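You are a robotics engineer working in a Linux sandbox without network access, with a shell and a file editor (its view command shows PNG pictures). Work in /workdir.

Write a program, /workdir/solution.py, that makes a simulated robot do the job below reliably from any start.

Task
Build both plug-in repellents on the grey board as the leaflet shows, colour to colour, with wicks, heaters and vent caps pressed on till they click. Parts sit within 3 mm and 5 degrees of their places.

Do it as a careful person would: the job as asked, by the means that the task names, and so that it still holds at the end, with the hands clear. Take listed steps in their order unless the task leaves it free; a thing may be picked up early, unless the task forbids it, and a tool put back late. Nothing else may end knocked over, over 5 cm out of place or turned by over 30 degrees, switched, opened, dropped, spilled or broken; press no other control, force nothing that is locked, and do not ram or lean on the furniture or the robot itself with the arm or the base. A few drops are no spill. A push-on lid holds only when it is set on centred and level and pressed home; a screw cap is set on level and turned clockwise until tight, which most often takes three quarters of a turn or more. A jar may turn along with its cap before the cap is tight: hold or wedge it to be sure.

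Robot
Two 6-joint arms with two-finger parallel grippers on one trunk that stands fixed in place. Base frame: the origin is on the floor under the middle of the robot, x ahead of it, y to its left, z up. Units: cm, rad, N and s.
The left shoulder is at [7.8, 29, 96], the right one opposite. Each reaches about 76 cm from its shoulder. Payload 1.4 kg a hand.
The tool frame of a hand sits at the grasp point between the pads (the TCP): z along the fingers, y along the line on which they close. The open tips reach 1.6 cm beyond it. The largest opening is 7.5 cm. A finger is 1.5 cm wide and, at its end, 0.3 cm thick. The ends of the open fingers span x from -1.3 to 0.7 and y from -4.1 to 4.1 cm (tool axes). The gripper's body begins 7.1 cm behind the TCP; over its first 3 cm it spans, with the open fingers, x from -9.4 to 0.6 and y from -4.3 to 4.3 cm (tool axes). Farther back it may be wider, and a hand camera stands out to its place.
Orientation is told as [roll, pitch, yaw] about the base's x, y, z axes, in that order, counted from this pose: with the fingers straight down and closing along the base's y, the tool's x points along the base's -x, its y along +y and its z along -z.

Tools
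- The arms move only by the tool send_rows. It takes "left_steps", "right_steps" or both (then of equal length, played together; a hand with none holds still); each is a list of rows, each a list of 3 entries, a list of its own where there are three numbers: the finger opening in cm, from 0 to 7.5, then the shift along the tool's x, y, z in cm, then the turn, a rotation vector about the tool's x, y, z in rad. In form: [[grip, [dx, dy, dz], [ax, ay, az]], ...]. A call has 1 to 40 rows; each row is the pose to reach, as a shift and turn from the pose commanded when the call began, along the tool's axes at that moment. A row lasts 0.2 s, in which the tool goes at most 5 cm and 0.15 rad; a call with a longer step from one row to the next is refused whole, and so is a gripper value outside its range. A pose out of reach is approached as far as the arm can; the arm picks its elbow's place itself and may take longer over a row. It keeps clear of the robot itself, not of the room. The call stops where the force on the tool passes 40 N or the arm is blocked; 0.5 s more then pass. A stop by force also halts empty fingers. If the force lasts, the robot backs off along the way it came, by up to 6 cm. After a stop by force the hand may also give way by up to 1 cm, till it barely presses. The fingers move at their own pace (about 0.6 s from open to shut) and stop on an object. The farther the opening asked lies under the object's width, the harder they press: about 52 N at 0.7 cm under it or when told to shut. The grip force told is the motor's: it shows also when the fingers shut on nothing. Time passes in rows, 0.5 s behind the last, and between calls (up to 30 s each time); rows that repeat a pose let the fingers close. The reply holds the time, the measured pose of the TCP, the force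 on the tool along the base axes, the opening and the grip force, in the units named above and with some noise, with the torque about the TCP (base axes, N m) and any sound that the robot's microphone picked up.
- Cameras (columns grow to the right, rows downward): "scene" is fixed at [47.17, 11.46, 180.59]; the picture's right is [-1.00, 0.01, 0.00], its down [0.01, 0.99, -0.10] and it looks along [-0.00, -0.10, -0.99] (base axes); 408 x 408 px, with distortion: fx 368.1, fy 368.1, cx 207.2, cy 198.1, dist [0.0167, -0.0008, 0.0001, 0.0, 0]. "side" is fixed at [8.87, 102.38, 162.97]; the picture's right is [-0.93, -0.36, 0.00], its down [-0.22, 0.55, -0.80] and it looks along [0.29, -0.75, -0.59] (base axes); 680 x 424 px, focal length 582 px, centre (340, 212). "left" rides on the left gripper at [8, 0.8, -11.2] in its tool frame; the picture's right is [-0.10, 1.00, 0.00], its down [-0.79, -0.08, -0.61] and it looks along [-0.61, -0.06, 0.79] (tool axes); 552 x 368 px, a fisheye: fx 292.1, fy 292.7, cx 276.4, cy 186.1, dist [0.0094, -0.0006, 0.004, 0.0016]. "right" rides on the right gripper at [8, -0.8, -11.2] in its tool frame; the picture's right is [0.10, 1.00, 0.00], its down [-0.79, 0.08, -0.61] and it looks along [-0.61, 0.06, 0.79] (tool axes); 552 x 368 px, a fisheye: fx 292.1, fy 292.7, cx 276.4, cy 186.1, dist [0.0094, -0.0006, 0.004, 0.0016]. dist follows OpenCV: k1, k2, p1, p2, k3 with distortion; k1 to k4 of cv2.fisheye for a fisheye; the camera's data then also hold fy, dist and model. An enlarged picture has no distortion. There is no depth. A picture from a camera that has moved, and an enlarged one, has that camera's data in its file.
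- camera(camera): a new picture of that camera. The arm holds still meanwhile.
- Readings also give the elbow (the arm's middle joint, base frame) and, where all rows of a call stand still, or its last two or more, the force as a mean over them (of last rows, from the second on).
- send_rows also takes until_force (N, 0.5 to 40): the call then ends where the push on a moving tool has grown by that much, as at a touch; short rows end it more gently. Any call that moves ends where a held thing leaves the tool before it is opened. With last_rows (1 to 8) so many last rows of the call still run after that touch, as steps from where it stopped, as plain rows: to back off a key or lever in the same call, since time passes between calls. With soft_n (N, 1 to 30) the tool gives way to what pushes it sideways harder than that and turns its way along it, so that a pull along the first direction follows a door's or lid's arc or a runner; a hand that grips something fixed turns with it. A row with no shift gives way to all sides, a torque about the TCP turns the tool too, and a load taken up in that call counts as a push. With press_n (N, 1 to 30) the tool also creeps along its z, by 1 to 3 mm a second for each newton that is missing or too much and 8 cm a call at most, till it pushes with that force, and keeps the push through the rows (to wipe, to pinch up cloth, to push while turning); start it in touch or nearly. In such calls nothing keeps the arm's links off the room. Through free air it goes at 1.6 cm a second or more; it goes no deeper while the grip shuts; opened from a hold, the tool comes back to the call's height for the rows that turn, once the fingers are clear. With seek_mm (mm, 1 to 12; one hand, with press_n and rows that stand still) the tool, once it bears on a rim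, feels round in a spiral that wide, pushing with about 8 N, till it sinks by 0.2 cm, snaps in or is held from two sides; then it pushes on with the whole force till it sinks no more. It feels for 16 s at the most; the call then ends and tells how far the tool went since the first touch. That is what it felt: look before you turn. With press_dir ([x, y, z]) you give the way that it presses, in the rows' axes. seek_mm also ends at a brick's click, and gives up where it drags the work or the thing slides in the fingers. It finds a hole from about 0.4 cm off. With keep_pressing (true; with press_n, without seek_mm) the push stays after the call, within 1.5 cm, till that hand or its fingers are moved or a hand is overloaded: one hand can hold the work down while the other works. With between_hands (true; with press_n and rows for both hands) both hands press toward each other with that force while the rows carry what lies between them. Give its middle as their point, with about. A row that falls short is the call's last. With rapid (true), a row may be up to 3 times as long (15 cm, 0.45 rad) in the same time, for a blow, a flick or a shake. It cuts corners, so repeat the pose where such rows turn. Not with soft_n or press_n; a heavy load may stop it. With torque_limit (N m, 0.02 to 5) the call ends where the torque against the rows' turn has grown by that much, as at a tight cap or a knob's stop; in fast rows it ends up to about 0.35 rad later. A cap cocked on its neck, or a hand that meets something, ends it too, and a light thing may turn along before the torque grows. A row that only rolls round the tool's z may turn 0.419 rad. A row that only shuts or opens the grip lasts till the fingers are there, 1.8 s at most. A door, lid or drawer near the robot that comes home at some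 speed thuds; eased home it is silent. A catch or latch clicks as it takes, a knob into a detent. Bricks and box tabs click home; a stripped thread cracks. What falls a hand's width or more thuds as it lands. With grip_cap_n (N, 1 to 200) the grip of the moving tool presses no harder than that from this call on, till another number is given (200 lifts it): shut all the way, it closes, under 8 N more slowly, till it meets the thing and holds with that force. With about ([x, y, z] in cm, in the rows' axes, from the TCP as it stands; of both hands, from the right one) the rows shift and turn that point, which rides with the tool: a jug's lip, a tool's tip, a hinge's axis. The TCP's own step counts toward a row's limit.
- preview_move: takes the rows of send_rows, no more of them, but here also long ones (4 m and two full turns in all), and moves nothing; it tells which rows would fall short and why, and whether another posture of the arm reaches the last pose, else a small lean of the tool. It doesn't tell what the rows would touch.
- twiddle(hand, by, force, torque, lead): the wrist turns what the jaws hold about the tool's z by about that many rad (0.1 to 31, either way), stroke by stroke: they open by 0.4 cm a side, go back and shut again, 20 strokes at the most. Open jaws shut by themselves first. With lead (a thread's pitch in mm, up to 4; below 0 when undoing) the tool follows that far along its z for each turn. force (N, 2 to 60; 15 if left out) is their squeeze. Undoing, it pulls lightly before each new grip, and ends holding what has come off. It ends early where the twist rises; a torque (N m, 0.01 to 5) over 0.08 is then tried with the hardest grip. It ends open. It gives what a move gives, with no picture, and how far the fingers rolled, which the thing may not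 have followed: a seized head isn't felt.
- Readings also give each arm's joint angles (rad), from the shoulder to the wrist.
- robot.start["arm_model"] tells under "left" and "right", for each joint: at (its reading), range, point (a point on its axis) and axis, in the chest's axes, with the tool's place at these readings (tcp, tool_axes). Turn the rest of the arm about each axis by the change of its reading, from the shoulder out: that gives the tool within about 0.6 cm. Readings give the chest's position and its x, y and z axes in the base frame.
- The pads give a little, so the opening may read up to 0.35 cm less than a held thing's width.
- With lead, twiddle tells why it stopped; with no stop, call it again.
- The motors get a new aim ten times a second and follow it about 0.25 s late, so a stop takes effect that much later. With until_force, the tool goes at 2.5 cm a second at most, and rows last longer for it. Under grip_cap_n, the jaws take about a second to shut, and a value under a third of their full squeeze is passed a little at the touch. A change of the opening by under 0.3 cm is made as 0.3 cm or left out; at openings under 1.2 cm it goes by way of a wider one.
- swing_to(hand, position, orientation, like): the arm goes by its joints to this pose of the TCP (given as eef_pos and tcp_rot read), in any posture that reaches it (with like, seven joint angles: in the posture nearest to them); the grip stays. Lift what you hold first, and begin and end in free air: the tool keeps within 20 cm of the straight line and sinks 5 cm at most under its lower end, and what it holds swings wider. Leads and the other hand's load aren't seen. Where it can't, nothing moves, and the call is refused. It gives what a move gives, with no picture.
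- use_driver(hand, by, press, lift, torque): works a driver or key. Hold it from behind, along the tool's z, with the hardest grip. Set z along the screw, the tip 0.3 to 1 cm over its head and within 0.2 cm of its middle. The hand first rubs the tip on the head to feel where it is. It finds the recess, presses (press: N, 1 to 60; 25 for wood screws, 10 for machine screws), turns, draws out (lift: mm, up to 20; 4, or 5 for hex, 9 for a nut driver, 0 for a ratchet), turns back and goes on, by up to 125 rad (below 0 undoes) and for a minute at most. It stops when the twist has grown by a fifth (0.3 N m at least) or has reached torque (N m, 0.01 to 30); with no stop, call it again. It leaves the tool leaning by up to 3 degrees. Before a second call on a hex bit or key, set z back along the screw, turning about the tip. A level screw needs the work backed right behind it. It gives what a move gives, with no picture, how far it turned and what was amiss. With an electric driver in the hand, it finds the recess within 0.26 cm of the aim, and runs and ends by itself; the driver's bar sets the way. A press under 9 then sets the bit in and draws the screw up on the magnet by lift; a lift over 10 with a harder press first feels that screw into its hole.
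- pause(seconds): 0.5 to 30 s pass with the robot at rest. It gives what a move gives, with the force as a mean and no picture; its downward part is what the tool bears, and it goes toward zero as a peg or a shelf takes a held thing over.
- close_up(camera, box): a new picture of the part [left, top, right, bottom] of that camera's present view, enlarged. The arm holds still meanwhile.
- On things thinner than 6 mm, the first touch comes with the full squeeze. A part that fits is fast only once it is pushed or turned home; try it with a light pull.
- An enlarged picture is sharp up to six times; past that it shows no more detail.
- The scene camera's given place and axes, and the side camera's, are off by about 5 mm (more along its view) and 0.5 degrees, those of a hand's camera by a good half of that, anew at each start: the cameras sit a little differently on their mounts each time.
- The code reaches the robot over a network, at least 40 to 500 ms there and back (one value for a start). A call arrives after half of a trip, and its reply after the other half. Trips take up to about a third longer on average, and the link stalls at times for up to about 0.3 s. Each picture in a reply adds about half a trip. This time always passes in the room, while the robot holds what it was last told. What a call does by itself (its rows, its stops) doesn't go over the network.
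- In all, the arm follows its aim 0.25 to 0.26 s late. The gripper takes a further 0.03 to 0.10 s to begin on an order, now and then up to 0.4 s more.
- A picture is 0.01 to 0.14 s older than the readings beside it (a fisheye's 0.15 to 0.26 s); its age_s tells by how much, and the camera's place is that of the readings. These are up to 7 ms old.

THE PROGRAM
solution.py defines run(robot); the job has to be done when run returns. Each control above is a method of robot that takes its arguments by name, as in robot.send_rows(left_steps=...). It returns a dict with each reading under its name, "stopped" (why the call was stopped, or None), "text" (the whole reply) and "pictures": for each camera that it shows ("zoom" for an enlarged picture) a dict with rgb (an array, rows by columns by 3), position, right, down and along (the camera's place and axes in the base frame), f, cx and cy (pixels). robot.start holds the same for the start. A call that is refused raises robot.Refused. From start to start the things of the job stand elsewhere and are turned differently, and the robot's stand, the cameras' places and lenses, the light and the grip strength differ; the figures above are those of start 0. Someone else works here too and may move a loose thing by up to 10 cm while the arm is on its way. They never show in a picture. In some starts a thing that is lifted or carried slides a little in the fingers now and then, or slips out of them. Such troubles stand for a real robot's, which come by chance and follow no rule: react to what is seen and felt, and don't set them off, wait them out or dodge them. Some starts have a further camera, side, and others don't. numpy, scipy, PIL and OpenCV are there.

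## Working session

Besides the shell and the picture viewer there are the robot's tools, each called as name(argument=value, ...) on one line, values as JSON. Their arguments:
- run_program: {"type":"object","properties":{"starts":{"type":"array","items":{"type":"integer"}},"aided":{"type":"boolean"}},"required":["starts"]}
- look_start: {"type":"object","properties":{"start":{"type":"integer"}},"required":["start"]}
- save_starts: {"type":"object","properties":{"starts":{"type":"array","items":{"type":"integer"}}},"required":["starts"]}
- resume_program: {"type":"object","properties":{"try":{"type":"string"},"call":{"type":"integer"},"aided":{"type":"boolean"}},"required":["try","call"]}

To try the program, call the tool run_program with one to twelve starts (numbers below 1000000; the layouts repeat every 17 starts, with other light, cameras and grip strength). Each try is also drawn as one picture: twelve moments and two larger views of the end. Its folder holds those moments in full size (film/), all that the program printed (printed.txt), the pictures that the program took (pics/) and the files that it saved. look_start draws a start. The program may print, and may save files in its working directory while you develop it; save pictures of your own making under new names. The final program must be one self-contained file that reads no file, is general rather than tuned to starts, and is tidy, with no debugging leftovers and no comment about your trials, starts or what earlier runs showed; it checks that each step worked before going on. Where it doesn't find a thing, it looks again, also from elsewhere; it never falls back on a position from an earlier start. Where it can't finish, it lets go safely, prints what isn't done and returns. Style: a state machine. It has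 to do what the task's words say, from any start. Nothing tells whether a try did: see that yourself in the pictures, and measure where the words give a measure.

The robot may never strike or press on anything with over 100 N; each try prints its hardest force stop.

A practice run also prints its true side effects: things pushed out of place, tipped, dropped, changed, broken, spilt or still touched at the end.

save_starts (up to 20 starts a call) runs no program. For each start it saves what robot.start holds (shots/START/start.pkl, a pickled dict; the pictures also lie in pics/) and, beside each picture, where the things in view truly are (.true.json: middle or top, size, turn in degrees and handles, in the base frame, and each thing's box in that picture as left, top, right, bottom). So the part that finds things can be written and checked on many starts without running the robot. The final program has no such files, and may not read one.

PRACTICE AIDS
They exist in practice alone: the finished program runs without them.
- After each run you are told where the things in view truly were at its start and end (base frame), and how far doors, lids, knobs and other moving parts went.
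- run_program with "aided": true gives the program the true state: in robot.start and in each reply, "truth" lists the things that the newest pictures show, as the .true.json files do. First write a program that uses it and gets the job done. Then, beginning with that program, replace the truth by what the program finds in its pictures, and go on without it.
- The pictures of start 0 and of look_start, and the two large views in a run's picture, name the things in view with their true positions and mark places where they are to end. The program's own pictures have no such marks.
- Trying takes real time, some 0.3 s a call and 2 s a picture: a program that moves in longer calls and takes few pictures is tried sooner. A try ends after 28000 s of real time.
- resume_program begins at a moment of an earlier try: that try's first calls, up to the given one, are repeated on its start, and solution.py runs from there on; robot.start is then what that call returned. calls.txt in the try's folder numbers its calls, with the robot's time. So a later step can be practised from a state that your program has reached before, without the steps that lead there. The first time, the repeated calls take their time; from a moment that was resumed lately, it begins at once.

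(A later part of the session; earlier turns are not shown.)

```bash
cd /workdir && cat src/f_plan.py src/g_arm.py
```

```text
# ---------------------------------------------------------------- planning grips and ways

HOVER, REGRASP_COST, LEAST_MARGIN, MOST_SHOVE, PARTS = 5.5, 4.0, 0.0, 3.5, np.linspace(0, 1, 6)
Move = collections.namedtuple("Move", "cost arm grip start goal seated awkwardness")
Drag = collections.namedtuple("Drag", "cost arm moved tool shift")


def clearances(things, points, margins):
    """The distance of each point from the table and the things, in multiples of its margin."""
    flat, margins = points.reshape(-1, 3), np.broadcast_to(margins, points.shape[:-1]).ravel()
    distance = flat[:, 2] - TABLE_Z
    for thing in things:
        corners = thing.points
        near = np.flatnonzero(flat[:, 2] < corners[:, 2].max() + 3 * margins)
        beyond = np.abs(flat[near, :2] - (corners.max(0) + corners.min(0))[:2] / 2) - np.ptp(corners, axis=0)[:2] / 2
        near = near[beyond.max(1) < 3 * margins[near] + 0.5]
        distance[near] = np.minimum(distance[near], thing.distance(flat[near]))
    return (distance / margins).reshape(points.shape[:-1])


def hand_room(things, arm, tools, gap, slack=0.0):
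    """Room (1 is just enough) about the finger ends, and about the rest of the hand and arm, at each tool pose."""
    cloud = hand_cloud(round(gap, 1), OUTWARD[arm.hand])
    size = np.linalg.norm(cloud * [1, 0, 1], axis=1)
    room = clearances(things, placed(tools, cloud), 0.06 + 0.07 * size + slack)
    links = clearances(things, arm_points(arm.hand, arm.joints(tools)[0]), 5.0 + slack)
    return room[..., size < 3.5].min(-1), np.minimum(room[..., size >= 3.5].min(-1), links.min(-1) ** 3)


def backed(tools, distance):
    """Tool poses drawn back from a grip: upwards, but in the plane of the pads."""
    across = tools[..., :3, 1]
    return shifted(tools, distance * unit(Z - across * across[..., 2:]))


def is_steep(tools):
    return (tools[..., 2, 2] < -0.4) & (np.abs(tools[..., 2, 1]) < 0.72)


def posture_costs(arm, tools, rise, least=LEAST_MARGIN):
    """How awkward each tool pose is for the arm, there and rise above it; infinite where it can't be had.

    Poses like those in which something went wrong count as awkward."""
    q, margin = arm.joints(tools)
    margin = np.minimum(margin, arm.joints(shifted(tools, Z * rise))[1])
    cost = 0.012 / np.maximum(margin, 0.03) ** 2 + 100 * np.maximum(0.03 - margin, 0) + q[..., 4:] ** 2 @ [0.5, 0.1]
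    cost += 6 * tools[..., 2, 1] ** 2 + 2 * (1 + tools[..., 2, 2]) ** 2
    for mishap in arm.mishaps:
        cost += 2 * np.exp(-(((tools - mishap) / [0.45, 0.45, 0.45, 8]) ** 2).sum((-1, -2)))
    outer = (placed(tools, np.array([HAND_CAMERA, (-10, 0, -6.4)]))[..., 2] - [1.0, 0.0]).min(-1)
    return np.where((margin > least) & (outer > TABLE_Z + 0.8), cost, np.inf)


def room_costs(things, arm, tools, gap, rise, least=0.5):
    """How cramped each tool pose is, and the way up from it. With less than enough room it is a last resort."""
    way = np.stack([backed(tools, part * rise) for part in (0, 0.25, 0.6, 1)], -3)
    ends, rest = (room.min(-1) for room in hand_room(things, arm, way, gap))
    room = np.minimum(ends, rest)
    cost = 0.7 * np.exp(1 - ends) + 2 * np.exp(1.5 * (1 - rest)) + (room < 1) * (6 + 20 * (1 - room))
    return np.where(room >= least, cost, np.inf)


def is_usable(things, arm, tool, gap):
    """Whether a planned tool pose will still do, now that the hand's camera has seen the place."""
    return np.isfinite(posture_costs(arm, tool, 2.0, 0.004) + room_costs(things, arm, tool, gap, 2.0, 0.25))


def rate_grips(things, arms, kind, frame, grips, rise, checked=True):
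    """For a thing at frame: the cost of each grip for each arm, and the spin of the thing that has this cost."""
    level = -math.atan2(frame[2, 0], frame[2, 1]) + np.pi / 2 if abs(frame[2, 2]) < 0.7 else 0.0
    frames = np.array([frame @ spin(Z * (level + angle))
                       for angle in (np.radians(np.arange(0, 360, 10)) if kind.turned else [0.0])])
    tools = frames[:, None] @ np.array([row.tool for row in grips])
    gaps, steep = np.array([row.gap for row in grips]), is_steep(tools)
    costs = np.full((len(arms), *steep.shape), np.inf)
    for arm, cost in zip(arms, costs):
        cost[steep] = posture_costs(arm, tools[steep], rise)
        for gap in np.unique(gaps) if checked else ():
            chosen = np.isfinite(cost) & (gaps == gap)
            if chosen.any():
                cost[chosen] += room_costs(things, arm, tools[chosen], gap, rise)
    return costs.min(1), frames[costs.argmin(1)]


def plan_move(things, arms, part, seat, rests, held=None, direct=True):
    """The first move on the cheapest way of the part to its seat, with up to two stops at rests for a new grip.

    held is (arm, grip) when the part is in a hand already; without direct, the first move ends at a rest."""
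    kind, way = part.kind, SEATS[part.kind.name]
    others = [thing for thing in things if thing is not part]
    grips = kind.grips + ([held[1]] if held else [])
    own = np.array([row.cost for row in grips])
    if held:
        start = np.full((len(arms), len(grips)), np.inf)
        start[arms.index(held[0]), -1] = 0.0
    else:
        start, start_frames = rate_grips(things, arms, kind, part.pose, grips, HOVER)
    if not np.isfinite(start).any():
        return None
    goal, goal_frames = rate_grips(others, arms, kind, shifted(seat, Z * way.lowest), grips, way.clear - way.lowest)
    goal += [0.0 if way.lowest else 0.8 * math.acos(-row.tool[2, 2]) ** 2 for row in grips]
    tables, checked = np.full((1, *goal.shape), np.inf), {}
    if rests and (not direct or (start + own + goal).min() > 2 * REGRASP_COST):
        tables = np.array([rate_grips(others, arms, kind, rest, grips, HOVER, False)[0] + 0.5 + cost for rest, cost in rests])
    for _ in range(60):
        # carry[n]: the cost from each grip on, with n stops at the most; onward[n]: the same from each rest on.
        carry, onward, ends = [own + goal], [], [goal, goal if direct else goal + np.inf]
        for end in ends:
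            onward.append(REGRASP_COST + (tables + carry[-1]).min((1, 2)))
            carry.append(own + np.minimum(end, (tables + onward[-1][:, None, None]).min(0)))
        total = start + carry[-1]
        first = choice = np.unravel_index(total.argmin(), total.shape)
        if not np.isfinite(total[first]):
            return None
        chain = []
        for depth in (1, 0):
            if (own + ends[depth])[choice] <= carry[depth + 1][choice]:
                break
            chain.append((tables[:, choice[0], choice[1]] + onward[depth]).argmin())
            choice = np.unravel_index((tables[chain[-1]] + carry[depth]).argmin(), total.shape)
        if all(index in checked for index in chain):
            frame = checked[chain[0]][first] if chain else shifted(goal_frames[first], -Z * way.lowest)
            return Move(total[first], arms[first[0]], grips[first[1]], None if held else start_frames[first], frame,
                        not chain, start[first])
        for index in set(chain) - set(checked):
            rest, cost = rests[index]
            tables[index], checked[index] = rate_grips(others + [Thing(kind, rest)], arms, kind, rest, grips, HOVER)
            tables[index] += cost
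    return None


def way_through(hand, corners, step=1.0):
    """Tool poses along a way through rows of joint angles, step rows of top speed apart and easing at the ends."""
    knots = np.linspace(0, len(corners) - 1, 30 * len(corners) - 29)
    rows = np.stack([np.interp(knots, np.arange(len(corners)), column) for column in np.transpose(corners)], 1)
    tools = forward(hand, rows)
    shifts = np.linalg.norm(np.diff(tools[:, :3, 3], axis=0), axis=1)
    turns = Rotation.from_matrix(tools[1:, :3, :3] @ tools[:-1, :3, :3].transpose(0, 2, 1)).magnitude()
    length = np.r_[0, np.cumsum(np.max([shifts / 4.2, turns / 0.135, np.abs(np.diff(rows, axis=0)).max(1) / 0.2], 0))]
    count = int(length[-1] / step) + 3
    speed = np.minimum(np.minimum(np.arange(count), np.arange(count)[::-1]) * 0.4 + 0.35, 1)
    marks = np.cumsum(speed) / speed.sum() * length[-1]
    return forward(hand, np.stack([np.interp(marks, length, column) for column in rows.T], 1))


def drawn_back(hand, q, rise, pull):
    """The posture with the wrist higher by rise and nearer by pull, as far as the joints allow."""
    joint = arm_points(hand, q)[2] - BASE[hand]
    reach = math.hypot(*joint[:2]) - SHOULDER
    place = np.array([max(reach - pull, min(reach, 16.0)), joint[2] + rise])
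    shoulder, elbow = bend_to(*place * min(1, max(UPPER + FORE - 1.5, math.hypot(reach, joint[2])) / math.hypot(*place)))
    pitch = np.clip(q[1:4].sum() - shoulder - elbow, min(q[3], LOW[3] + 0.12), max(q[3], HIGH[3] - 0.12))
    return np.array([q[0], shoulder, elbow, pitch, *q[4:]])


def plan_way(things, arm, start, end, gap, load=None):
    """The corners of a clear way between two postures. load holds the points of a held part, in the tool frame."""
    ends, best = arm.as_true(forward(arm.hand, np.array([start, end]))), (-np.inf, None)
    for rise, pull in sorted(itertools.product((0, 3, 6, 10, 15, 22), (0, 5, 12)), key=lambda row: row[0] + 0.7 * row[1]):
        rises = np.maximum(ends[:, 2, 3].min() + rise - ends[:, 2, 3], 0)
        corners = [start, drawn_back(arm.hand, start, rises[0], pull), drawn_back(arm.hand, end, rises[1], pull), end]
        tools = arm.as_true(way_through(arm.hand, corners, 0.4))
        away = np.linalg.norm(tools[:, None, :3, 3] - ends[:, :3, 3], axis=2).min(1)
        slack = np.minimum(0.3 * away, 1.8)[:, None]
        room = np.minimum(*hand_room(things, arm, tools, gap, slack))
        if load is not None:
            room = np.minimum(room, clearances(things, placed(tools, load), 0.3 + slack).min(-1))
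        worth = room.min() / np.clip(min(room[0], room[-1]), 0.3, 1)
        if worth > 0.95:
            return corners
        best = max(best, (worth, corners), key=lambda row: row[0])
    return best[1] if best[0] > 0.4 else None


def lowest_tip(axes):
    """The middle of the lowest edge of the finger ends, in the tool frame."""
    return np.array([TIP_FRONT if axes[2, 0] < 0 else TIP_BACK, -0.28 * np.clip(3 * axes[2, 1], -1, 1), TIP])


def tip_pose(point, axes):
    return pose(point, axes) @ pose(-lowest_tip(axes))


def plan_press(things, arms, part, busy):
    """The arm and tool pose that push most nearly straight down on a part with the finger ends.

    The busy arm is favoured, and so are fingers that close along the lean of a wick."""
    way = SEATS[part.kind.name]
    point, best = apply(part.pose, way.press_point), (np.inf, None, None)
    tools = np.array([tip_pose(point, hand_axes(heading, tilt)) for heading in np.radians(np.arange(0, 360, 10))
                      for tilt in np.radians(np.arange(3, 52, 3))])
    for arm in arms:
        cost = posture_costs(arm, tools, 3.0) + 1000 * (part.kind is WICK) * np.cross(tools[:, :3, 1], part.pose[:3, 2] * [1, 1, 0])[:, 2] ** 2
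        chosen = np.flatnonzero(np.isfinite(cost))
        if len(chosen):
            joint = arm_points(arm.hand, arm.joints(tools[chosen])[0])[:, 2] - point
            cost = cost[chosen] + 12 * np.hypot(joint[:, 0], joint[:, 1]) / joint[:, 2] - (2.0 if arm is busy else 0)
            cost += room_costs(things, arm, shifted(tools[chosen], Z * 0.45), way.press_gap + 0.6, 3.0)
            best = min(best, (cost.min(), arm, tools[chosen[cost.argmin()]]), key=lambda row: row[0])
    return best[1:]


def is_free(things, moved, shift):
    """Whether the moved things can slide by shift without coming nearer than a finger's width to the others."""
    points = np.vstack([thing.points for thing in moved]) + Z
    room = clearances([thing for thing in things if thing not in moved], points + np.outer(PARTS, shift)[:, None], 0.9)
    return room.min() > min(room[0].min() - 0.3, 1)


def grip_cost_after(things, arms, part, moved, shift):
    after = {thing: Thing(thing.kind, shifted(thing.pose, shift)) if thing in moved else thing for thing in things}
    return rate_grips(list(after.values()), arms, part.kind, after[part].pose, part.kind.grips, HOVER)[0].min()


def sliding_cost(things, arm, tool, gap, shift):
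    tools = tool + np.array([pose(part * shift) - np.eye(4) for part in PARTS])
    return (0.3 * posture_costs(arm, tools, 3.0, -0.08) + room_costs(things, arm, tools, gap, 3.0)).max()


def hooks(things, arms, part):
    """The ways to draw a cap that lies flat to where it can be gripped, with a finger's corner in its hole."""
    others = [thing for thing in things if thing is not part]
    arm = min(arms, key=lambda arm: np.linalg.norm(part.middle - BASE[arm.hand]))
    inward = unit((BASE[arm.hand] - part.middle) * [1, 1, 0])
    spot, bearing = part.middle + 0.85 * Z + 0.3 * inward, math.atan2(-inward[1], -inward[0])
    angles = np.radians(list(itertools.product(range(-18, 19, 6), range(5, 72, 2), range(-100, 101, 10))))
    tools = np.array([tip_pose(spot, hand_axes(bearing + heading, tilt) @ turn(Z * roll)) for heading, tilt, roll in angles])
    bluntness = 5 * (0.7 - np.abs(tools[:, 2, :2]).min(1))
    costs = bluntness + 0.3 * posture_costs(arm, tools, 3.0, -0.08)
    costs[costs < np.inf] += room_costs(others, arm, tools[costs < np.inf], 0.0, 3.0)
    for angle, length in itertools.product(np.radians(range(-80, 81, 20)), (5, 8, 11, 14)):
        shift = length * turn(Z * angle) @ inward
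        if is_free(things, [part], shift):
            onward = 0.15 * length + angle ** 2 + 2 * grip_cost_after(things, arms, part, [part], shift)
            for index in np.argsort(costs)[:12]:
                cost = onward + bluntness[index] + sliding_cost(others, arm, tools[index], 0.0, shift)
                yield Drag(cost, arm, [part], tools[index], shift)


def shoves(things, arms, part):
    """The ways to slide a block, and what stands on it, a little aside if it keeps the hand from the part."""
    for block in things:
        if block.kind is BLOCK and block.distance(part.points).min() < 9 and not rests_on(part, block):
            moved = [block] + [thing for thing in things if rests_on(thing, block)]
            costs = rate_grips(things, arms, BLOCK, block.pose, BLOCK.grips, HOVER)[0]
            index, choice = np.unravel_index(costs.argmin(), costs.shape)
            arm, tool = arms[index], block.pose @ BLOCK.grips[choice].tool
            others = [thing for thing in things if thing not in moved]
            for angle in np.radians(range(0, 360, 45)):
                shift = block.first_place + MOST_SHOVE * block.pose[:3, :3] @ turn(Z * angle) @ X - block.middle
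                if is_free(things, moved, shift):
                    cost = costs.min() + sliding_cost(others, arm, tool, 7.5, shift)
                    yield Drag(2 + cost + grip_cost_after(things, arms, part, moved, shift), arm, moved, tool, shift)


def plan_drag(things, arms, part, overhang):
    """The best way to bring a part within the hand's reach by sliding it, or what is in the way, on the table."""
    drags = list(shoves(things, arms, part))
    if part.kind.name == "cap" and is_spinless(part.kind, part.pose):
        drags += hooks(things, arms, part)
    drags = [drag for drag in drags if drag.cost < np.inf
             and overhang(drag.moved[0].middle + drag.shift) < max(overhang(drag.moved[0].middle), 0) + 1]
    return min(drags, key=lambda drag: drag.cost, default=None)


# ---------------------------------------------------------------- the cameras and the arms

GRIP_FORCE = 30
BACKDROP = Shape().block(CORNERS * [400, 400, 1] + [-200, -200, 30], "unknown")


class Trouble(Exception):
    """A step did not work out; the job looks at the table anew."""


def tucked(heading):
    return np.array([heading, -0.38, 1.66, 1.35, 0.0, 0.0])


def square_box(pixels, lens, least):
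    """The smallest square about the pixels that lies in the camera's picture."""
    size = np.array(np.shape(lens["rgb"])[1::-1])
    low, high = np.clip(pixels.min(0), 0, size), np.clip(pixels.max(0), 0, size)
    side = min(max(*(high - low), least), *size)
    corner = np.clip((low + high - side) / 2, 0, size - side)
    return [int(value) for value in (*corner, *(corner + side))]


def around(point, radius):
    return point + radius * np.r_[np.eye(3), -np.eye(3)]


class FixedCamera:
    def __init__(self, robot, name):
        self.robot, self.name, self.lens = robot, name, robot.start["pictures"][name]

    def overview(self):
        picture = dict(self.robot.camera(camera=self.name)["pictures"][self.name])
        if np.any(picture.get("dist", 0)):
            matrix = np.array([[picture["f"], 0, picture["cx"]], [0, picture["f"], picture["cy"]], [0, 0, 1.0]])
            picture["rgb"] = cv2.undistort(np.ascontiguousarray(picture["rgb"]), matrix, np.array(picture["dist"], float))
        return View(picture)

    def look(self, points):
        """An enlarged picture that takes in these points."""
        box = square_box(View(self.lens).project(points), self.lens, 60)
        return View(self.robot.close_up(camera=self.name, box=box)["pictures"]["zoom"])


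class Arm(Limb):
    """Each call asks for the step from the pose as read to the wanted one, which takes out the joints' sag."""

    def __init__(self, robot, hand):
        super().__init__(hand)
        self.robot, self.lens = robot, robot.start["pictures"][hand]
        self.reply, self.read = robot.start, tool_pose(robot.start, hand)
        self.given_mount = self.mount = inv(self.read) @ View(self.lens).camera
        self.gap, self.mount_share, self.parked, self.clicked = 7.5, 0.65, False, False
        self.part = self.grip = None

    @property
    def tool(self):
        return self.as_true(self.read)

    @property
    def opening(self):
        return self.reply[self.hand + "_finger_gap"]

    @property
    def force(self):
        return np.array(self.reply.get(self.hand + "_mean force", self.reply[self.hand + "_wrist_force"]))

    @property
    def fingers(self):
        return fingers_shape(round(self.opening, 2)), self.tool

    def believe(self, tool):
        self.learn(self.read, tool)
        self.take_along()

    def take_along(self):
        if self.part:
            self.part.pose = self.tool @ inv(self.grip.tool)

    # ------------------------------------------------------------ moving

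    def step(self, steps, **options):
        """One call through steps in the tool's frame. Gives why it stopped early, if it did."""
        rows = [[float(self.gap), step[:3, 3].tolist(), turn_of(step).tolist()] for step in steps]
        before, self.reply = self.opening, self.robot.send_rows(**{self.hand + "_steps": rows}, **options)
        self.read = tool_pose(self.reply, self.hand)
        self.take_along()
        heard = str(self.reply.get("heard"))
        self.clicked = (self.clicked or "snap" in heard or "click" in heard) and "pop" not in heard
        if self.part and (self.opening < before - 0.4 or "left the tool" in str(self.reply["stopped"])):
            raise Trouble(f"the {self.part.kind.name} slipped in the fingers")
        return self.reply["stopped"]

    def send(self, tools, **options):
        return self.step(inv(self.read) @ self.as_read(tools), **options)

    def line(self, *stops, pace=1.5, **options):
        """Straight moves from pose to pose, at pace cm a row."""
        tools = [self.tool]
        for end in stops:
            start = tools[-1]
            count = int(max(distance_between(start, end) / pace, angle_between(start, end) / 0.07)) + 1
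            tools += [between(start, end, (row + 1) / count) for row in range(count)]
        return self.send(tools[1:41], **options)

    def settle(self, tool, tolerance, tries=3):
        """Moves till the readings agree with the pose."""
        for _ in range(tries):
            if distance_between(tool, self.tool) < tolerance and angle_between(tool, self.tool) < 0.015:
                break
            self.line(tool)

    def follow(self, corners):
        reads = way_through(self.hand, corners)
        for first in range(0, len(reads) - 1, 39):
            if self.step(inv(self.read) @ reads[first:first + 40]):
                raise Trouble(f"the {self.hand} arm was stopped on its way: {self.reply['stopped']}")
        if distance_between(self.read, reads[-1]) > 4 or angle_between(self.read, reads[-1]) > 0.2:
            raise Trouble(f"the {self.hand} arm fell short")

    def way(self, things, start, end):
        load = apply(inv(self.grip.tool), self.part.kind.cloud) if self.part else None
        corners = plan_way([thing for thing in things if thing is not self.part], self, start, end,
                           max(self.gap, self.opening), load)
        if corners is None:
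            raise Trouble(f"the {self.hand} arm has no clear way")
        return corners

    def travel(self, things, tool):
        """Goes to a pose by a clear way. From the parking place it swings round tucked in, over what isn't surveyed."""
        here, end = self.joints(self.tool)[0], self.joints(tool)[0]
        corners = [here, *self.way(things, tucked(end[0]), end)] if self.parked else self.way(things, here, end)
        self.parked = False
        self.follow(corners)

    def park(self, things):
        """Tucks the arm in and swings it out to the side, clear of the table and of the cameras' view."""
        if not self.parked:
            here = self.joints(self.tool)[0]
            self.follow(self.way(things, here, tucked(here[0])) + [tucked(OUTWARD[self.hand] * np.pi / 2)])
            self.parked = True

    def swing(self, heading):
        """Turns the tucked arm, high over everything, with the fingers wide open."""
        self.gap, self.parked = 7.5, False
        self.follow([self.joints(self.tool)[0], tucked(heading)])

    def touch(self, force, tools):
        """Goes through the poses while creeping down to bear on something with this force."""
        return self.send(tools, press_n=force, press_dir=(-self.read[2, :3]).tolist())

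    def push(self, point, forces):
        """Pushes straight down with a point of the tool, harder and harder till something clicks, and eases off."""
        total = np.eye(4)
        for force in forces:
            if self.clicked:
                break
            step = yielding(self.hand, self.read, apply(self.read, point), self.force - Z * force)
            if self.step([between(np.eye(4), step, part) for part in (0.25, 0.5, 0.75, 1, 1, 1)]):
                return
            note("push", force, self.force, self.tool[:3, 3], self.clicked)  # DEV
            total = total @ step
        if forces:
            self.step([between(np.eye(4), inv(total), part) for part in (0.25, 0.5, 0.75, 1)])

    # ------------------------------------------------------------ gripping

    def set_gap(self, gap, **options):
        self.gap = gap
        self.send([self.tool], **options)

    def grasp(self, part, grip):
        self.set_gap(0.0, grip_cap_n=GRIP_FORCE)
        note("gripped", self.opening, self.reply[self.hand + "_grip_force"], (inv(part.pose @ grip.tool) @ self.tool)[:3, 3])  # DEV
        part.handled = True
        if not -0.5 < self.opening - grip.width < 0.3:
            self.let_go(grip.gap)
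            raise Trouble(f"the fingers missed the {part.kind.name}")
        self.part, self.grip = part, grip

    def let_go(self, gap):
        self.part = None
        for _ in range(3):
            self.set_gap(gap)
            if self.opening > gap - 0.6:
                return
        raise Trouble(f"the {self.hand} hand does not open")

    # ------------------------------------------------------------ seeing

    def zoom(self, pixels, least):
        picture = self.robot.close_up(camera=self.hand, box=square_box(pixels, self.lens, least))["pictures"]["zoom"]
        self.read = View(picture).camera @ inv(self.given_mount)
        self.take_along()
        return View(picture, self.tool @ self.mount)

    def overview(self):
        return self.zoom(np.array([[self.lens["cx"], self.lens["cy"]]]), np.inf)

    def look(self, points):
        """An enlarged picture of the hand's camera that takes in these points."""
        local = apply(inv(self.tool @ self.mount), points)
        angle = np.arctan2(np.hypot(local[:, 0], local[:, 1]), local[:, 2])
        return self.zoom(unit(local[:, :2]) * angle[:, None] * self.lens["f"] + [self.lens["cx"], self.lens["cy"]], 100)

    def calibrate(self):
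        """Finds where the camera truly sits, from the open fingers in its picture."""
        ends = [(x, y * (self.opening / 2 + 1.5), z) for y in (-1, 1) for x, z in ((1, 3), (-2, -2))]
        view = self.look(apply(self.tool, ends))
        (shape, tool), axes, behind = self.fingers, view.camera[:3, :3], [(BACKDROP, view.camera)]
        starts = [slide(view, shape, shifted(tool, farther * axes[:, 2]), behind, 0.8, 0.08)[1]
                  for farther in (0, 0.6, -0.6, 1.2, -1.2)]
        share, seen = best_of(refine(view, shape, start, behind, tool, springs((0.3, 0.3, 0.7), 0.005, axes),
                                     (0.3, 0.2, 0.12, 0.08, 0.05)) for start in starts)
        if share > self.mount_share:
            self.mount, self.mount_share = inv(seen) @ view.camera, share
        note("mount", round(share, 2), (self.mount - self.given_mount)[:3, 3])  # DEV
```

```bash
cd /workdir && cat src/c_view.py src/e_find.py src/b_shape.py
```

```text
# ---------------------------------------------------------------- fitting shapes to pictures

TABLE_Z = 74.0


class View:
    """An undistorted picture with the camera's pose (x right, y down, z along the view)."""

    def __init__(self, picture, camera=None):
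        axes = np.array([picture["right"], picture["down"], picture["along"]], float).T
        self.camera = pose(picture["position"], Rotation.from_matrix(axes).as_matrix()) if camera is None else camera
        self.f = float(picture["f"])
        self.centre = np.array([picture["cx"], picture["cy"]], float) - 0.5
        self.rgb = np.asarray(picture["rgb"], np.float32)
        self.size = np.array(self.rgb.shape[1::-1])
        self.blurred = {}

    def smooth(self, sigma):
        sigma = round(sigma, 1)
        if sigma not in self.blurred:
            self.blurred[sigma] = cv2.GaussianBlur(self.rgb, (0, 0), sigma)
        return self.blurred[sigma]

    def project(self, points):
        local = apply(inv(self.camera), points)
        return local[..., :2] / np.maximum(local[..., 2:], 0.1) * self.f + self.centre

    def rays(self, pixels):
        flat = (np.asarray(pixels, float) - self.centre) / self.f
        return unit(np.concatenate([flat, np.ones_like(flat[..., :1])], -1)) @ self.camera[:3, :3].T

    def on_level(self, pixels, height):
        rays = self.rays(pixels)
        return self.camera[:3, 3] + rays * (height - self.camera[2, 3]) / np.minimum(rays[..., 2:], -1e-3)

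    def inside(self, pixels, margin=2):
        return ((pixels >= margin) & (pixels <= self.size - 1 - margin)).all(-1)

    def cast(self, bodies, pixels):
        """What a list of (shape, pose) shows at these pixels: depth, paint, normal."""
        eye, rays = self.camera[:3, 3], self.rays(pixels)
        depth, paint = np.full(len(rays), np.inf), np.full(len(rays), PAINT["table"])
        normal = np.tile(Z, (len(rays), 1))
        for shape, frame in bodies:
            d, p, n = shape.cast(apply(inv(frame), eye), rays @ frame[:3, :3])
            hit = d < depth
            depth[hit], paint[hit], normal[hit] = d[hit], p[hit], n[hit] @ frame[:3, :3].T
        return depth, paint, normal


def sample(image, pixels):
    pixels = pixels.astype(np.float32)
    return cv2.remap(image, pixels[..., 0], pixels[..., 1], cv2.INTER_LINEAR, borderMode=cv2.BORDER_REPLICATE)


class Edges:
    """The visible edge samples of a posed shape, with the change of colour to expect across each."""

    def __init__(self, view, shape, frame, others=(), gap=1.2):
        eye = view.camera[:3, 3]
        rows = shape.outline(apply(inv(frame), eye))
        points = apply(frame, rows[:, :3])
        pixels = view.project(points)
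        index = np.flatnonzero((rows[:, 6] > 0) & view.inside(pixels, 3))
        points, pixels = points[index], pixels[index]
        across = unit(view.project(points + 0.01 * rows[index, 3:6] @ frame[:3, :3].T) - pixels)[:, ::-1] * [1, -1]
        sides = np.r_[pixels - gap * across, pixels + gap * across]
        depth, paint, normal = view.cast([(shape, frame), *others], sides)
        depth, paint, normal = depth.reshape(2, -1), paint.reshape(2, -1), normal.reshape(2, -1, 3)
        distance = np.linalg.norm(points - eye, axis=1)
        slack = 0.12 + np.sqrt(5 * gap * distance / view.f)
        free = view.cast([(shape, frame), *others], pixels)[0] > distance - 0.08
        seen = free & (np.abs(depth.min(0) - distance) < slack)
        step = (paint[0] != paint[1]) | ((normal[0] * normal[1]).sum(1) < 0.8)
        shade = 0.22 * np.clip(normal[..., 2] - 1, -2.0, 0)
        change = TONES[paint[1]] - TONES[paint[0]] + (shade[1] - shade[0])[:, None]
        keep = seen & step
        self.index, self.local = index[keep], rows[index[keep], :3]
        self.pixels, self.across, self.change = pixels[keep], across[keep], change[keep]
        self.plain = (paint[0] == paint[1])[keep]
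        self.vague = (paint == PAINT["unknown"]).any(0)[keep]
        self.trust = rows[index[keep], 6] * np.where(self.plain, 0.6, 1.0)

    def __len__(self):
        return len(self.index)

    def agreement(self, change):
        """How well (0..1) changes of log colour, one row of them per sample, fit the expected ones."""
        light, wanted = change.mean(-1), self.change.mean(-1)[:, None]
        hue, wanted_hue = change - light[..., None], (self.change - wanted)[:, None]
        size = np.linalg.norm(wanted_hue, axis=-1)
        along = (hue * wanted_hue).sum(-1) / np.maximum(size, 1e-6) ** 2
        stray = np.linalg.norm(hue - np.clip(along, 0, 1.4)[..., None] * wanted_hue, axis=-1)
        by_hue = np.clip(along / 0.5, -1, 1) * np.minimum(size / 0.2, 1)
        signed = np.clip(light * np.sign(wanted) / np.maximum(0.45 * np.abs(wanted), 0.1), -1, 1)
        sure = np.clip(np.abs(wanted) / 0.5, 0, 1)
        by_light = sure * signed + (1 - sure) * np.minimum(np.abs(light) / 0.15, 0.8)
        share = np.minimum(size / 0.3, 0.85)
        fit = np.clip(share * by_hue + (1 - share) * by_light, 0, 1)
        fit /= 1 + (stray / (0.12 + 0.15 * self.plain[:, None] + 0.3 * size + 0.15 * np.abs(light))) ** 4
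        return np.where(self.vague[:, None], np.minimum(np.linalg.norm(change, axis=-1) / 0.4, 0.6), fit)


def slide(view, shape, frame, others, reach, grain):
    """Slides the outline over the picture by up to reach (cm); gives the best score and pose.

    grain (cm) is the step of the search, and about as much as the outline may be wrong in shape."""
    edges = Edges(view, shape, frame, others)
    if len(edges) < 12:
        return 0.0, frame
    middle = apply(frame, edges.local.mean(0))
    scale = view.f / apply(inv(view.camera), middle)[2]
    step = max(grain * scale, 1.0)
    count = int(np.ceil(reach * scale / step))
    shifts = step * np.stack(np.meshgrid(*[np.arange(-count, count + 1)] * 2), -1).reshape(-1, 2)
    shifts = shifts[np.linalg.norm(shifts, axis=1) <= (count + 0.5) * step]
    image = np.log(view.smooth(0.5 * step) + 8.0)
    spots, side = edges.pixels[:, None] + shifts, step * edges.across[:, None]
    fit = edges.agreement(sample(image, spots + side) - sample(image, spots - side)) * view.inside(spots)
    scores = edges.trust @ fit / edges.trust.sum()
    best = (scores - 0.04 * (shifts ** 2).sum(1) / (reach * scale) ** 2).argmax()
    before, after = view.rays(view.project(middle) + [[0, 0], shifts[best]])
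    swing = pose(view.camera[:3, 3]) @ spin(np.cross(before, after)) @ pose(-view.camera[:3, 3])
    return scores[best], swing @ frame


def find_edges(view, edges, reach):
    """For each sample, the offset (px) across the edge to the likeliest picture edge, and its likelihood."""
    step = max(reach / 10.0, 0.5)
    half = max(int(round(1.6 / step)), 1)
    offsets = step * np.arange(-int(reach / step) - half - 1, int(reach / step) + half + 2)
    along = edges.across[:, None, ::-1] * [1, -1]
    spots = edges.pixels[:, None] + offsets[:, None] * edges.across[:, None]
    image = view.smooth(max(0.7, 0.6 * step))
    profile = sum(sample(image, spots + k * along) for k in (-1.5, 0, 1.5)) / 3
    slope = np.linalg.norm(profile[:, 2:] - profile[:, :-2], axis=-1)
    slope = slope[:, half - 1:slope.shape[1] - half + 1]
    logs = np.log(profile + 8.0)
    fit = edges.agreement(logs[:, 2 * half:] - logs[:, :-2 * half])[:, 1:-1]
    left, middle, right = slope[:, :-2], slope[:, 1:-1], slope[:, 2:]
    offsets = offsets[half + 1:-half - 1]
    fit = fit * ((middle >= left) & (middle > right)) * view.inside(spots[:, half + 1:-half - 1])
    rows = np.arange(len(fit))
    best = (fit * middle ** 0.3 * np.exp(-0.7 * (offsets / reach) ** 2)).argmax(1)
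    left, middle, right = left[rows, best], middle[rows, best], right[rows, best]
    fine = 0.5 * (left - right) / np.minimum(left - 2 * middle + right, -1e-6)
    return offsets[best] + step * np.clip(fine, -1, 1), fit[rows, best]


def nudged(frame, twist, pivot):
    return pose(pivot + twist[:3]) @ spin(twist[3:]) @ pose(-pivot) @ frame


def springs(shifts, turns, axes=np.eye(3)):
    """The stiffness that ties a fit to its prior pose, from the standard deviations along and about these axes."""
    both = np.kron(np.eye(2), axes)
    return both / np.r_[np.broadcast_to(shifts, 3), np.broadcast_to(turns, 3)] ** 2 @ both.T


def refine(view, shape, frame, others, prior, stiffness, reaches):
    """Fits the pose to the picture's edges. Gives the share of the outline that fits, and the pose."""
    share = 0.0
    for reach in reaches:
        edges = Edges(view, shape, frame, others)
        if len(edges) < 12:
            return 0.0, frame
        middle = edges.local.mean(0)
        scale = view.f / apply(inv(view.camera) @ frame, middle)[2]
        reach = max(reach * scale, 2.0)
        offsets, fit = find_edges(view, edges, reach)
        targets = edges.pixels + offsets[:, None] * edges.across
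        noise = max(0.12 * reach, 0.5)
        for width in (4.0, 2.5, 1.5, 1.5):
            points, pivot = apply(frame, edges.local), apply(frame, middle)
            local = apply(inv(view.camera), points)
            slope = np.c_[edges.across, -(edges.across * local[:, :2]).sum(1) / local[:, 2]] * view.f / local[:, 2:]
            slope = slope @ view.camera[:3, :3].T
            jacobian = np.c_[slope, np.cross(points - pivot, slope)]
            error = ((targets - view.project(points)) * edges.across).sum(1)
            weight = edges.trust * fit / (1 + (error / (width * noise)) ** 2) ** 2 / (3 * noise) ** 2
            back = np.r_[apply(prior, middle) - pivot, turn_of(prior @ inv(frame))]
            twist = np.linalg.solve(jacobian.T * weight @ jacobian + stiffness,
                                    jacobian.T @ (weight * error) + stiffness @ back)
            frame = nudged(frame, twist, pivot)
        share = float(edges.trust @ (np.minimum(fit / 0.6, 1) * (np.abs(error) < 1.2 + 0.012 * scale)) / edges.trust.sum())
    return share, frame


# ---------------------------------------------------------------- finding things by their colours

# Per paint, against the table's colour: log red/green, log blue/green, their spread, and the range of log brightness.
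HUES = {"table": (0.0, 0.0, 0.045, -0.9, 0.5), "white": (0.15, 0.055, 0.055, -0.3, 1.0),
        "plate": (0.08, 0.12, 0.045, -1.3, -0.15), "grey": (0.08, 0.12, 0.06, -1.5, -0.05),
        "black": (0.05, 0.03, 0.15, -4.0, -0.75), "orange": (0.62, -0.47, 0.075, -1.8, 0.3),
        "blue": (-0.27, 0.41, 0.08, -1.8, 0.1), "amber": (0.3, -0.4, 0.06, -1.2, 0.3),
        "wood": (0.33, -0.25, 0.05, -1.1, 0.3), "ink": (0.15, 0.05, 0.4, -4.0, -0.45)}
WORK_AREA = np.array([[17.0, -48.0], [88.0, 64.0]])


def grid(xs, ys):
    return np.stack(np.meshgrid(xs, ys), -1)


def on_table(points):
    return np.concatenate([points, np.full_like(points[..., :1], TABLE_Z, float)], -1)


def is_spinless(kind, frame):
    return kind.turned and abs(frame[2, 2]) > 0.9


def turned_about(frame, point, angle):
    """The pose turned about the vertical through a point of its own."""
    return nudged(frame, np.r_[0, 0, 0, 0, 0, angle], apply(frame, point))


class Paints:
    """How well (0..1) each pixel of a view fits each paint. The green of the table sets the white balance."""

    def __init__(self, view, table=None):
        self.view, self.maps = view, {}
        logs = np.log(view.smooth(0.5) + 8.0)
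        tone = np.stack([logs[..., 0] - logs[..., 1], logs[..., 2] - logs[..., 1], logs.mean(-1)], -1)
        if table is None:
            some = tone[::3, ::3].reshape(-1, 3)
            some, table = some[(some[:, 2] > 3.9) & (some[:, 0] < -0.11)], np.array([-0.21, -0.07, 4.7])
            for width in (0.09, 0.06, 0.04, 0.04):
                near = np.linalg.norm((some - table)[:, :2], axis=1) < width
                table = np.median(some[near], axis=0) if near.sum() > 50 else table
        self.table = table
        tone, neutral = np.float32(tone - table), np.float32(HUES["white"][:2])
        for name, (red, blue, spread, dark, light) in HUES.items():
            wanted, hue = np.float32([red, blue]) - neutral, tone[..., :2] - neutral
            if np.linalg.norm(wanted) > 0.25:
                wanted = np.clip(hue @ wanted / (wanted @ wanted), 0.75, 1.6)[..., None] * wanted
            beyond = np.maximum(np.maximum(dark - tone[..., 2], tone[..., 2] - light), 0)
            misfit = ((hue - wanted) ** 2).sum(-1) / (1.5 * spread) ** 2 + (beyond / 0.2) ** 2
            self.maps[name] = 1 / (1 + misfit ** 2)

    def bare(self, spots, radius):
        """Whether the table shows, and nothing else, within radius of each spot."""
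        offsets = grid(*[np.linspace(-radius, radius, 9)] * 2).reshape(-1, 2)
        pixels = self.view.project(on_table(spots[:, None] + offsets[np.linalg.norm(offsets, axis=1) <= radius]))
        return ((sample(self.maps["table"], pixels) > 0.3) & self.view.inside(pixels)).mean(1) > 0.96

    def table_heading(self, guess):
        """The heading, near the guess, that is square to the table's longest straight edge."""
        spots = grid(np.arange(0, 100, 0.5), np.arange(-60, 70, 0.5))
        pixels = self.view.project(on_table(spots))
        table = cv2.medianBlur(np.uint8(sample(self.maps["table"], pixels) > 0.4), 5)
        edge = spots[(table > cv2.erode(table, None)) & self.view.inside(pixels, 5)]
        return max(guess + np.radians(np.arange(-8, 8, 0.5)),
                   key=lambda angle: (np.bincount(np.int32(edge @ [math.cos(angle), math.sin(angle)] + 200)) ** 3).sum())

    def patch(self, kind, frame, reach, known):
        """The paints on a grid of pixels about a pose. Known things count as table, and hide what they stand over."""
        view, middle = self.view, apply(frame, kind.middle)
        scale = view.f / max(apply(inv(view.camera), middle)[2], 5.0)
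        cell = max(kind.radius / 16, 1 / scale)
        edge = int(reach / cell) + 1
        count = int(kind.radius / cell) + 4 + edge
        pixels = view.project(middle) + cell * scale * grid(*[np.arange(-count, count + 1)] * 2)
        near = [thing.body for thing in known if np.linalg.norm(view.project(thing.middle) - pixels[count, count])
                < 1.5 * scale * (count * cell + thing.kind.radius)]
        depth = view.cast(near, pixels.reshape(-1, 2))[0].reshape(pixels.shape[:2])
        floor = max(min(frame[2, 3], middle[2] - 1.2), TABLE_Z)
        hidden = (view.camera[2, 3] + depth * view.rays(pixels)[..., 2] > floor + 0.4) | ~view.inside(pixels, 0)
        spread = cell * scale / 4 * np.array([[1, 1], [1, -1], [-1, 1], [-1, -1]])
        maps = {PAINT[name]: np.float32(np.where(hidden, 0.1, sum(sample(image, pixels + d) for d in spread) / 4))
                for name, image in self.maps.items()}
        maps[PAINT["table"]][np.isfinite(depth)] = 0.8
        return pixels, maps, edge

    def match(self, kind, frames, reach, known=()):
        """The best score (0..1) and pose for a thing within reach (cm) of any of these poses, which share a place."""
        view, best, kernel = self.view, (0.0, frames[0]), np.ones((3, 3), np.uint8)
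        pixels, maps, edge = self.patch(kind, frames[0], reach, known)
        inner = pixels[edge:-edge, edge:-edge]
        for frame in frames:
            depth, paint, _ = view.cast([(kind.shape, frame)], inner.reshape(-1, 2))
            paint, body = paint.reshape(inner.shape[:2]), np.uint8(np.isfinite(depth)).reshape(inner.shape[:2])
            ring = cv2.dilate(body, kernel, iterations=3) - cv2.dilate(body, kernel)
            masks = {index: np.float32(ring if index == PAINT["table"] else paint == index)
                     for index in set(paint.ravel()) & set(maps)}
            weights = {index: mask.sum() ** 0.5 for index, mask in masks.items() if mask.any()}
            if len(weights) < 2:
                continue
            logs = sum(weight * np.log(0.03 + cv2.matchTemplate(maps[index], masks[index], cv2.TM_CCORR) / weight ** 2)
                       for index, weight in weights.items())
            row, column = np.unravel_index(logs.argmax(), logs.shape)
            score = math.exp(logs[row, column] / sum(weights.values()))
            if score > best[0]:
                middle = apply(frame, kind.middle)
                moved = view.project(middle) + pixels[row, column] - pixels[edge, edge]
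                best = score, shifted(frame, view.on_level(moved, middle[2]) - middle)
            if best[0] < 0.12:
                break
        return best

    def polish(self, kind, frame, reach, known=()):
        """The best match near a pose, which may also turn about the vertical."""
        for step in (0.1, 0.1, 0.035):
            turns = [0] if is_spinless(kind, frame) else [0, -step, step]
            score, frame = self.match(kind, [turned_about(frame, kind.middle, a) for a in turns], reach, known)
        return score, frame

    def search(self, kind, rests, known):
        """Likely poses for a thing of this kind anywhere on the table, as (score, pose), the best first."""
        view, cell, found, picked = self.view, max(5.0, 0.6 * kind.radius), [], []
        span = 2 * int(kind.radius * view.f / (view.camera[2, 3] - TABLE_Z) / 1.5) + 1
        seeds = np.ones(view.size[::-1], bool)
        for name in ("table", *kind.paints):
            seeds &= cv2.dilate(cv2.blur(self.maps[name], (2, 2)), np.ones((span, span), np.uint8)) > 0.55
        pixels = np.argwhere(seeds & (self.maps[kind.paints[0]] > 0.6))[:, ::-1].astype(float)
        pixels = pixels[::len(pixels) // 6000 + 1]
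        pixels = pixels[~np.isfinite(view.cast([thing.body for thing in known], pixels)[0])]
        spots = view.on_level(pixels, TABLE_Z + apply(rests[0], kind.middle)[2])[:, :2]
        spots = spots[((spots > WORK_AREA[0]) & (spots < WORK_AREA[1])).all(1)]
        for spot in cell * np.unique(np.round(spots / cell), axis=0):
            for rest in rests:
                base = shifted(rest, [*(spot - apply(rest, kind.middle)[:2]), TABLE_Z])
                angles = [0] if is_spinless(kind, rest) else range(-165, -14, 15) if kind is LEAFLET else range(0, 360, 15)
                frames = [turned_about(base, kind.middle, math.radians(angle)) for angle in angles]
                found.append(self.match(kind, frames, 0.75 * cell, known))
        for score, frame in sorted(found, key=lambda row: -row[0])[:10]:
            if all(np.linalg.norm(apply(frame, kind.middle) - apply(other, kind.middle)) > 0.6 * kind.radius
                   for _, other in picked):
                picked.append(self.polish(kind, frame, 0.15 * kind.radius + 0.5, known))
        return [(score, frame) for score, frame in sorted(picked, key=lambda row: -row[0])
                if all(thing.distance(apply(frame, kind.cloud)).min() > -1.2 for thing in known)]


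# ---------------------------------------------------------------- shapes that can be ray-cast and outlined

PALETTE = {"table": (105, 135, 115), "white": (172, 176, 174), "plate": (62, 70, 78), "grey": (72, 80, 86),
           "black": (33, 34, 33), "orange": (150, 85, 38), "blue": (44, 78, 118), "amber": (130, 108, 52),
           "wood": (135, 103, 62), "steel": (130, 130, 130), "hole": (22, 22, 22), "ink": (60, 60, 60),
           "unknown": (100, 105, 105)}
PAINT = {name: index for index, name in enumerate(PALETTE)}
TONES = np.log(np.array(list(PALETTE.values()), float) + 8.0)
CORNERS = np.array([[x, y, z] for x in (0, 1) for y in (0, 1) for z in (0, 1)])


class Shape:
    """A rigid model made of turned profiles and convex blocks, in its own frame (cm)."""

    def __init__(self):
        self.cones = np.zeros((0, 7))
        self.blocks = []
        self.marks = np.zeros((0, 7))

    def lathe(self, profile, centre=(0.0, 0.0), samples=40):
        """Profile rows are (radius, height, paint up to the next row, trust in the circle at this row)."""
        angle = np.arange(samples) * 2 * np.pi / samples
        out = np.stack([np.cos(angle), np.sin(angle), 0 * angle], 1)
        for (r0, z0, paint, trust), following in zip(profile, profile[1:] + [None]):
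            if following:
                self.cones = np.vstack([self.cones, [*centre, r0, z0, *following[:2], PAINT[paint]]])
            if trust:
                ring = np.c_[out * r0 + [*centre, z0], np.cross(Z, out), np.full(samples, trust)]
                self.marks = np.vstack([self.marks, ring[::1 if r0 > 0.7 else 2 if r0 > 0.35 else 4]])
        return self

    def line(self, start, end, trust, samples):
        start, end = np.asarray(start, float), np.asarray(end, float)
        part = (np.arange(samples)[:, None] + 0.5) / samples
        rows = np.c_[start + part * (end - start), np.tile([*unit(end - start), trust], (samples, 1))]
        self.marks = np.vstack([self.marks, rows])
        return self

    def block(self, points, paint):
        """The convex hull of the points."""
        planes = np.unique(ConvexHull(points).equations.round(5), axis=0)
        self.blocks.append((planes, PAINT[paint]))
        return self

    def box(self, low, high, paint, trust=1.0, samples=(12, 12, 4)):
        points = np.asarray(low) + CORNERS * (np.asarray(high) - low)
        for index, corner in enumerate(CORNERS):
            for axis in np.flatnonzero(corner == 0):
                self.line(points[index], points[index + (4, 2, 1)[axis]], trust, samples[axis])
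        return self.block(points, paint)

    def joined(self, other, shift):
        """This shape together with another one, which is moved by shift."""
        both, (x, y, z) = Shape(), shift
        both.cones = np.vstack([self.cones, other.cones + [x, y, 0, z, 0, z, 0]])
        both.marks = np.vstack([self.marks, other.marks + [x, y, z, 0, 0, 0, 0]])
        both.blocks = self.blocks + [(planes - np.outer(planes[:, :3] @ shift, [0, 0, 0, 1]), paint)
                                     for planes, paint in other.blocks]
        return both

    def outline(self, eye):
        """Edge samples (point, tangent, trust), with the silhouettes of the turned faces seen from eye."""
        cx, cy, r0, z0, r1, z1 = self.cones[np.abs(self.cones[:, 3] - self.cones[:, 5]) > 0.25, :6].T
        away = np.hypot(eye[0] - cx, eye[1] - cy)
        ratio = (r0 + (r1 - r0) / (z1 - z0) * (eye[2] - z0)) / np.maximum(away, 1e-6)
        rows = [self.marks]
        for side in (-1, 1):
            angle = np.arctan2(eye[1] - cy, eye[0] - cx) + side * np.arccos(np.clip(ratio, -1, 1))
            start = np.stack([cx + r0 * np.cos(angle), cy + r0 * np.sin(angle), z0], 1)
            end = np.stack([cx + r1 * np.cos(angle), cy + r1 * np.sin(angle), z1], 1)
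            count = np.clip(np.round(np.abs(z1 - z0) * 4), 2, 14).astype(int)
            which = np.repeat(np.arange(len(count)), count)
            part = ((np.arange(len(which)) - (np.cumsum(count) - count)[which] + 0.5) / count[which])[:, None]
            rows.append(np.c_[(start[which] + part * (end - start)[which]), unit(end - start)[which],
                              np.abs(ratio[which]) < 1])
        return np.vstack(rows)

    def cast(self, eye, rays):
        """Depth, paint and normal of the first face that each unit ray from eye meets."""
        depth, paint, normal = np.full(len(rays), np.inf), np.zeros(len(rays), int), np.zeros((len(rays), 3))
        dx, dy, dz = rays.T[:, :, None]
        with np.errstate(divide="ignore", invalid="ignore"):
            if len(self.cones):
                cx, cy, r0, z0, r1, z1, paints = self.cones.T
                ox, oy, oz = eye[0] - cx, eye[1] - cy, eye[2] - z0
                flat = np.abs(z1 - z0) < 1e-6
                slope = np.where(flat, 0.0, (r1 - r0) / (z1 - z0))
                a = dx ** 2 + dy ** 2 - (slope * dz) ** 2
                b = ox * dx + oy * dy - (r0 + slope * oz) * slope * dz
                root = np.sqrt(b ** 2 - a * (ox ** 2 + oy ** 2 - (r0 + slope * oz) ** 2))
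                hits = -oz / dz
                radius = np.hypot(ox + hits * dx, oy + hits * dy)
                hits = np.where(flat & (hits > 0) & ((radius - r0) * (radius - r1) <= 0), hits, np.inf)
                for t in ((-b - root) / a, (-b + root) / a):
                    z = oz + t * dz
                    hits = np.where(~flat & (t > 0) & (z * (z - z1 + z0) <= 0) & (t < hits), t, hits)
                first = hits.argmin(1)
                depth, paint = hits.min(1), paints[first].astype(int)
                out = (eye + np.minimum(depth, 1e3)[:, None] * rays)[:, :2] - self.cones[first, :2]
                normal = np.where(flat[first, None], Z, unit(np.c_[unit(out), -slope[first]]))
            for planes, colour in self.blocks:
                speed = rays @ planes[:, :3].T
                t = -(planes[:, :3] @ eye + planes[:, 3]) / speed
                enter = np.where(speed < 0, t, -np.inf)
                near = enter.max(1)
                hit = (near < np.where(speed >= 0, t, np.inf).min(1)) & (near > 0) & (near < depth)
                depth[hit], paint[hit], normal[hit] = near[hit], colour, planes[enter.argmax(1)[hit], :3]
        return depth, paint, normal * -np.sign((normal * rays).sum(1))[:, None]
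```

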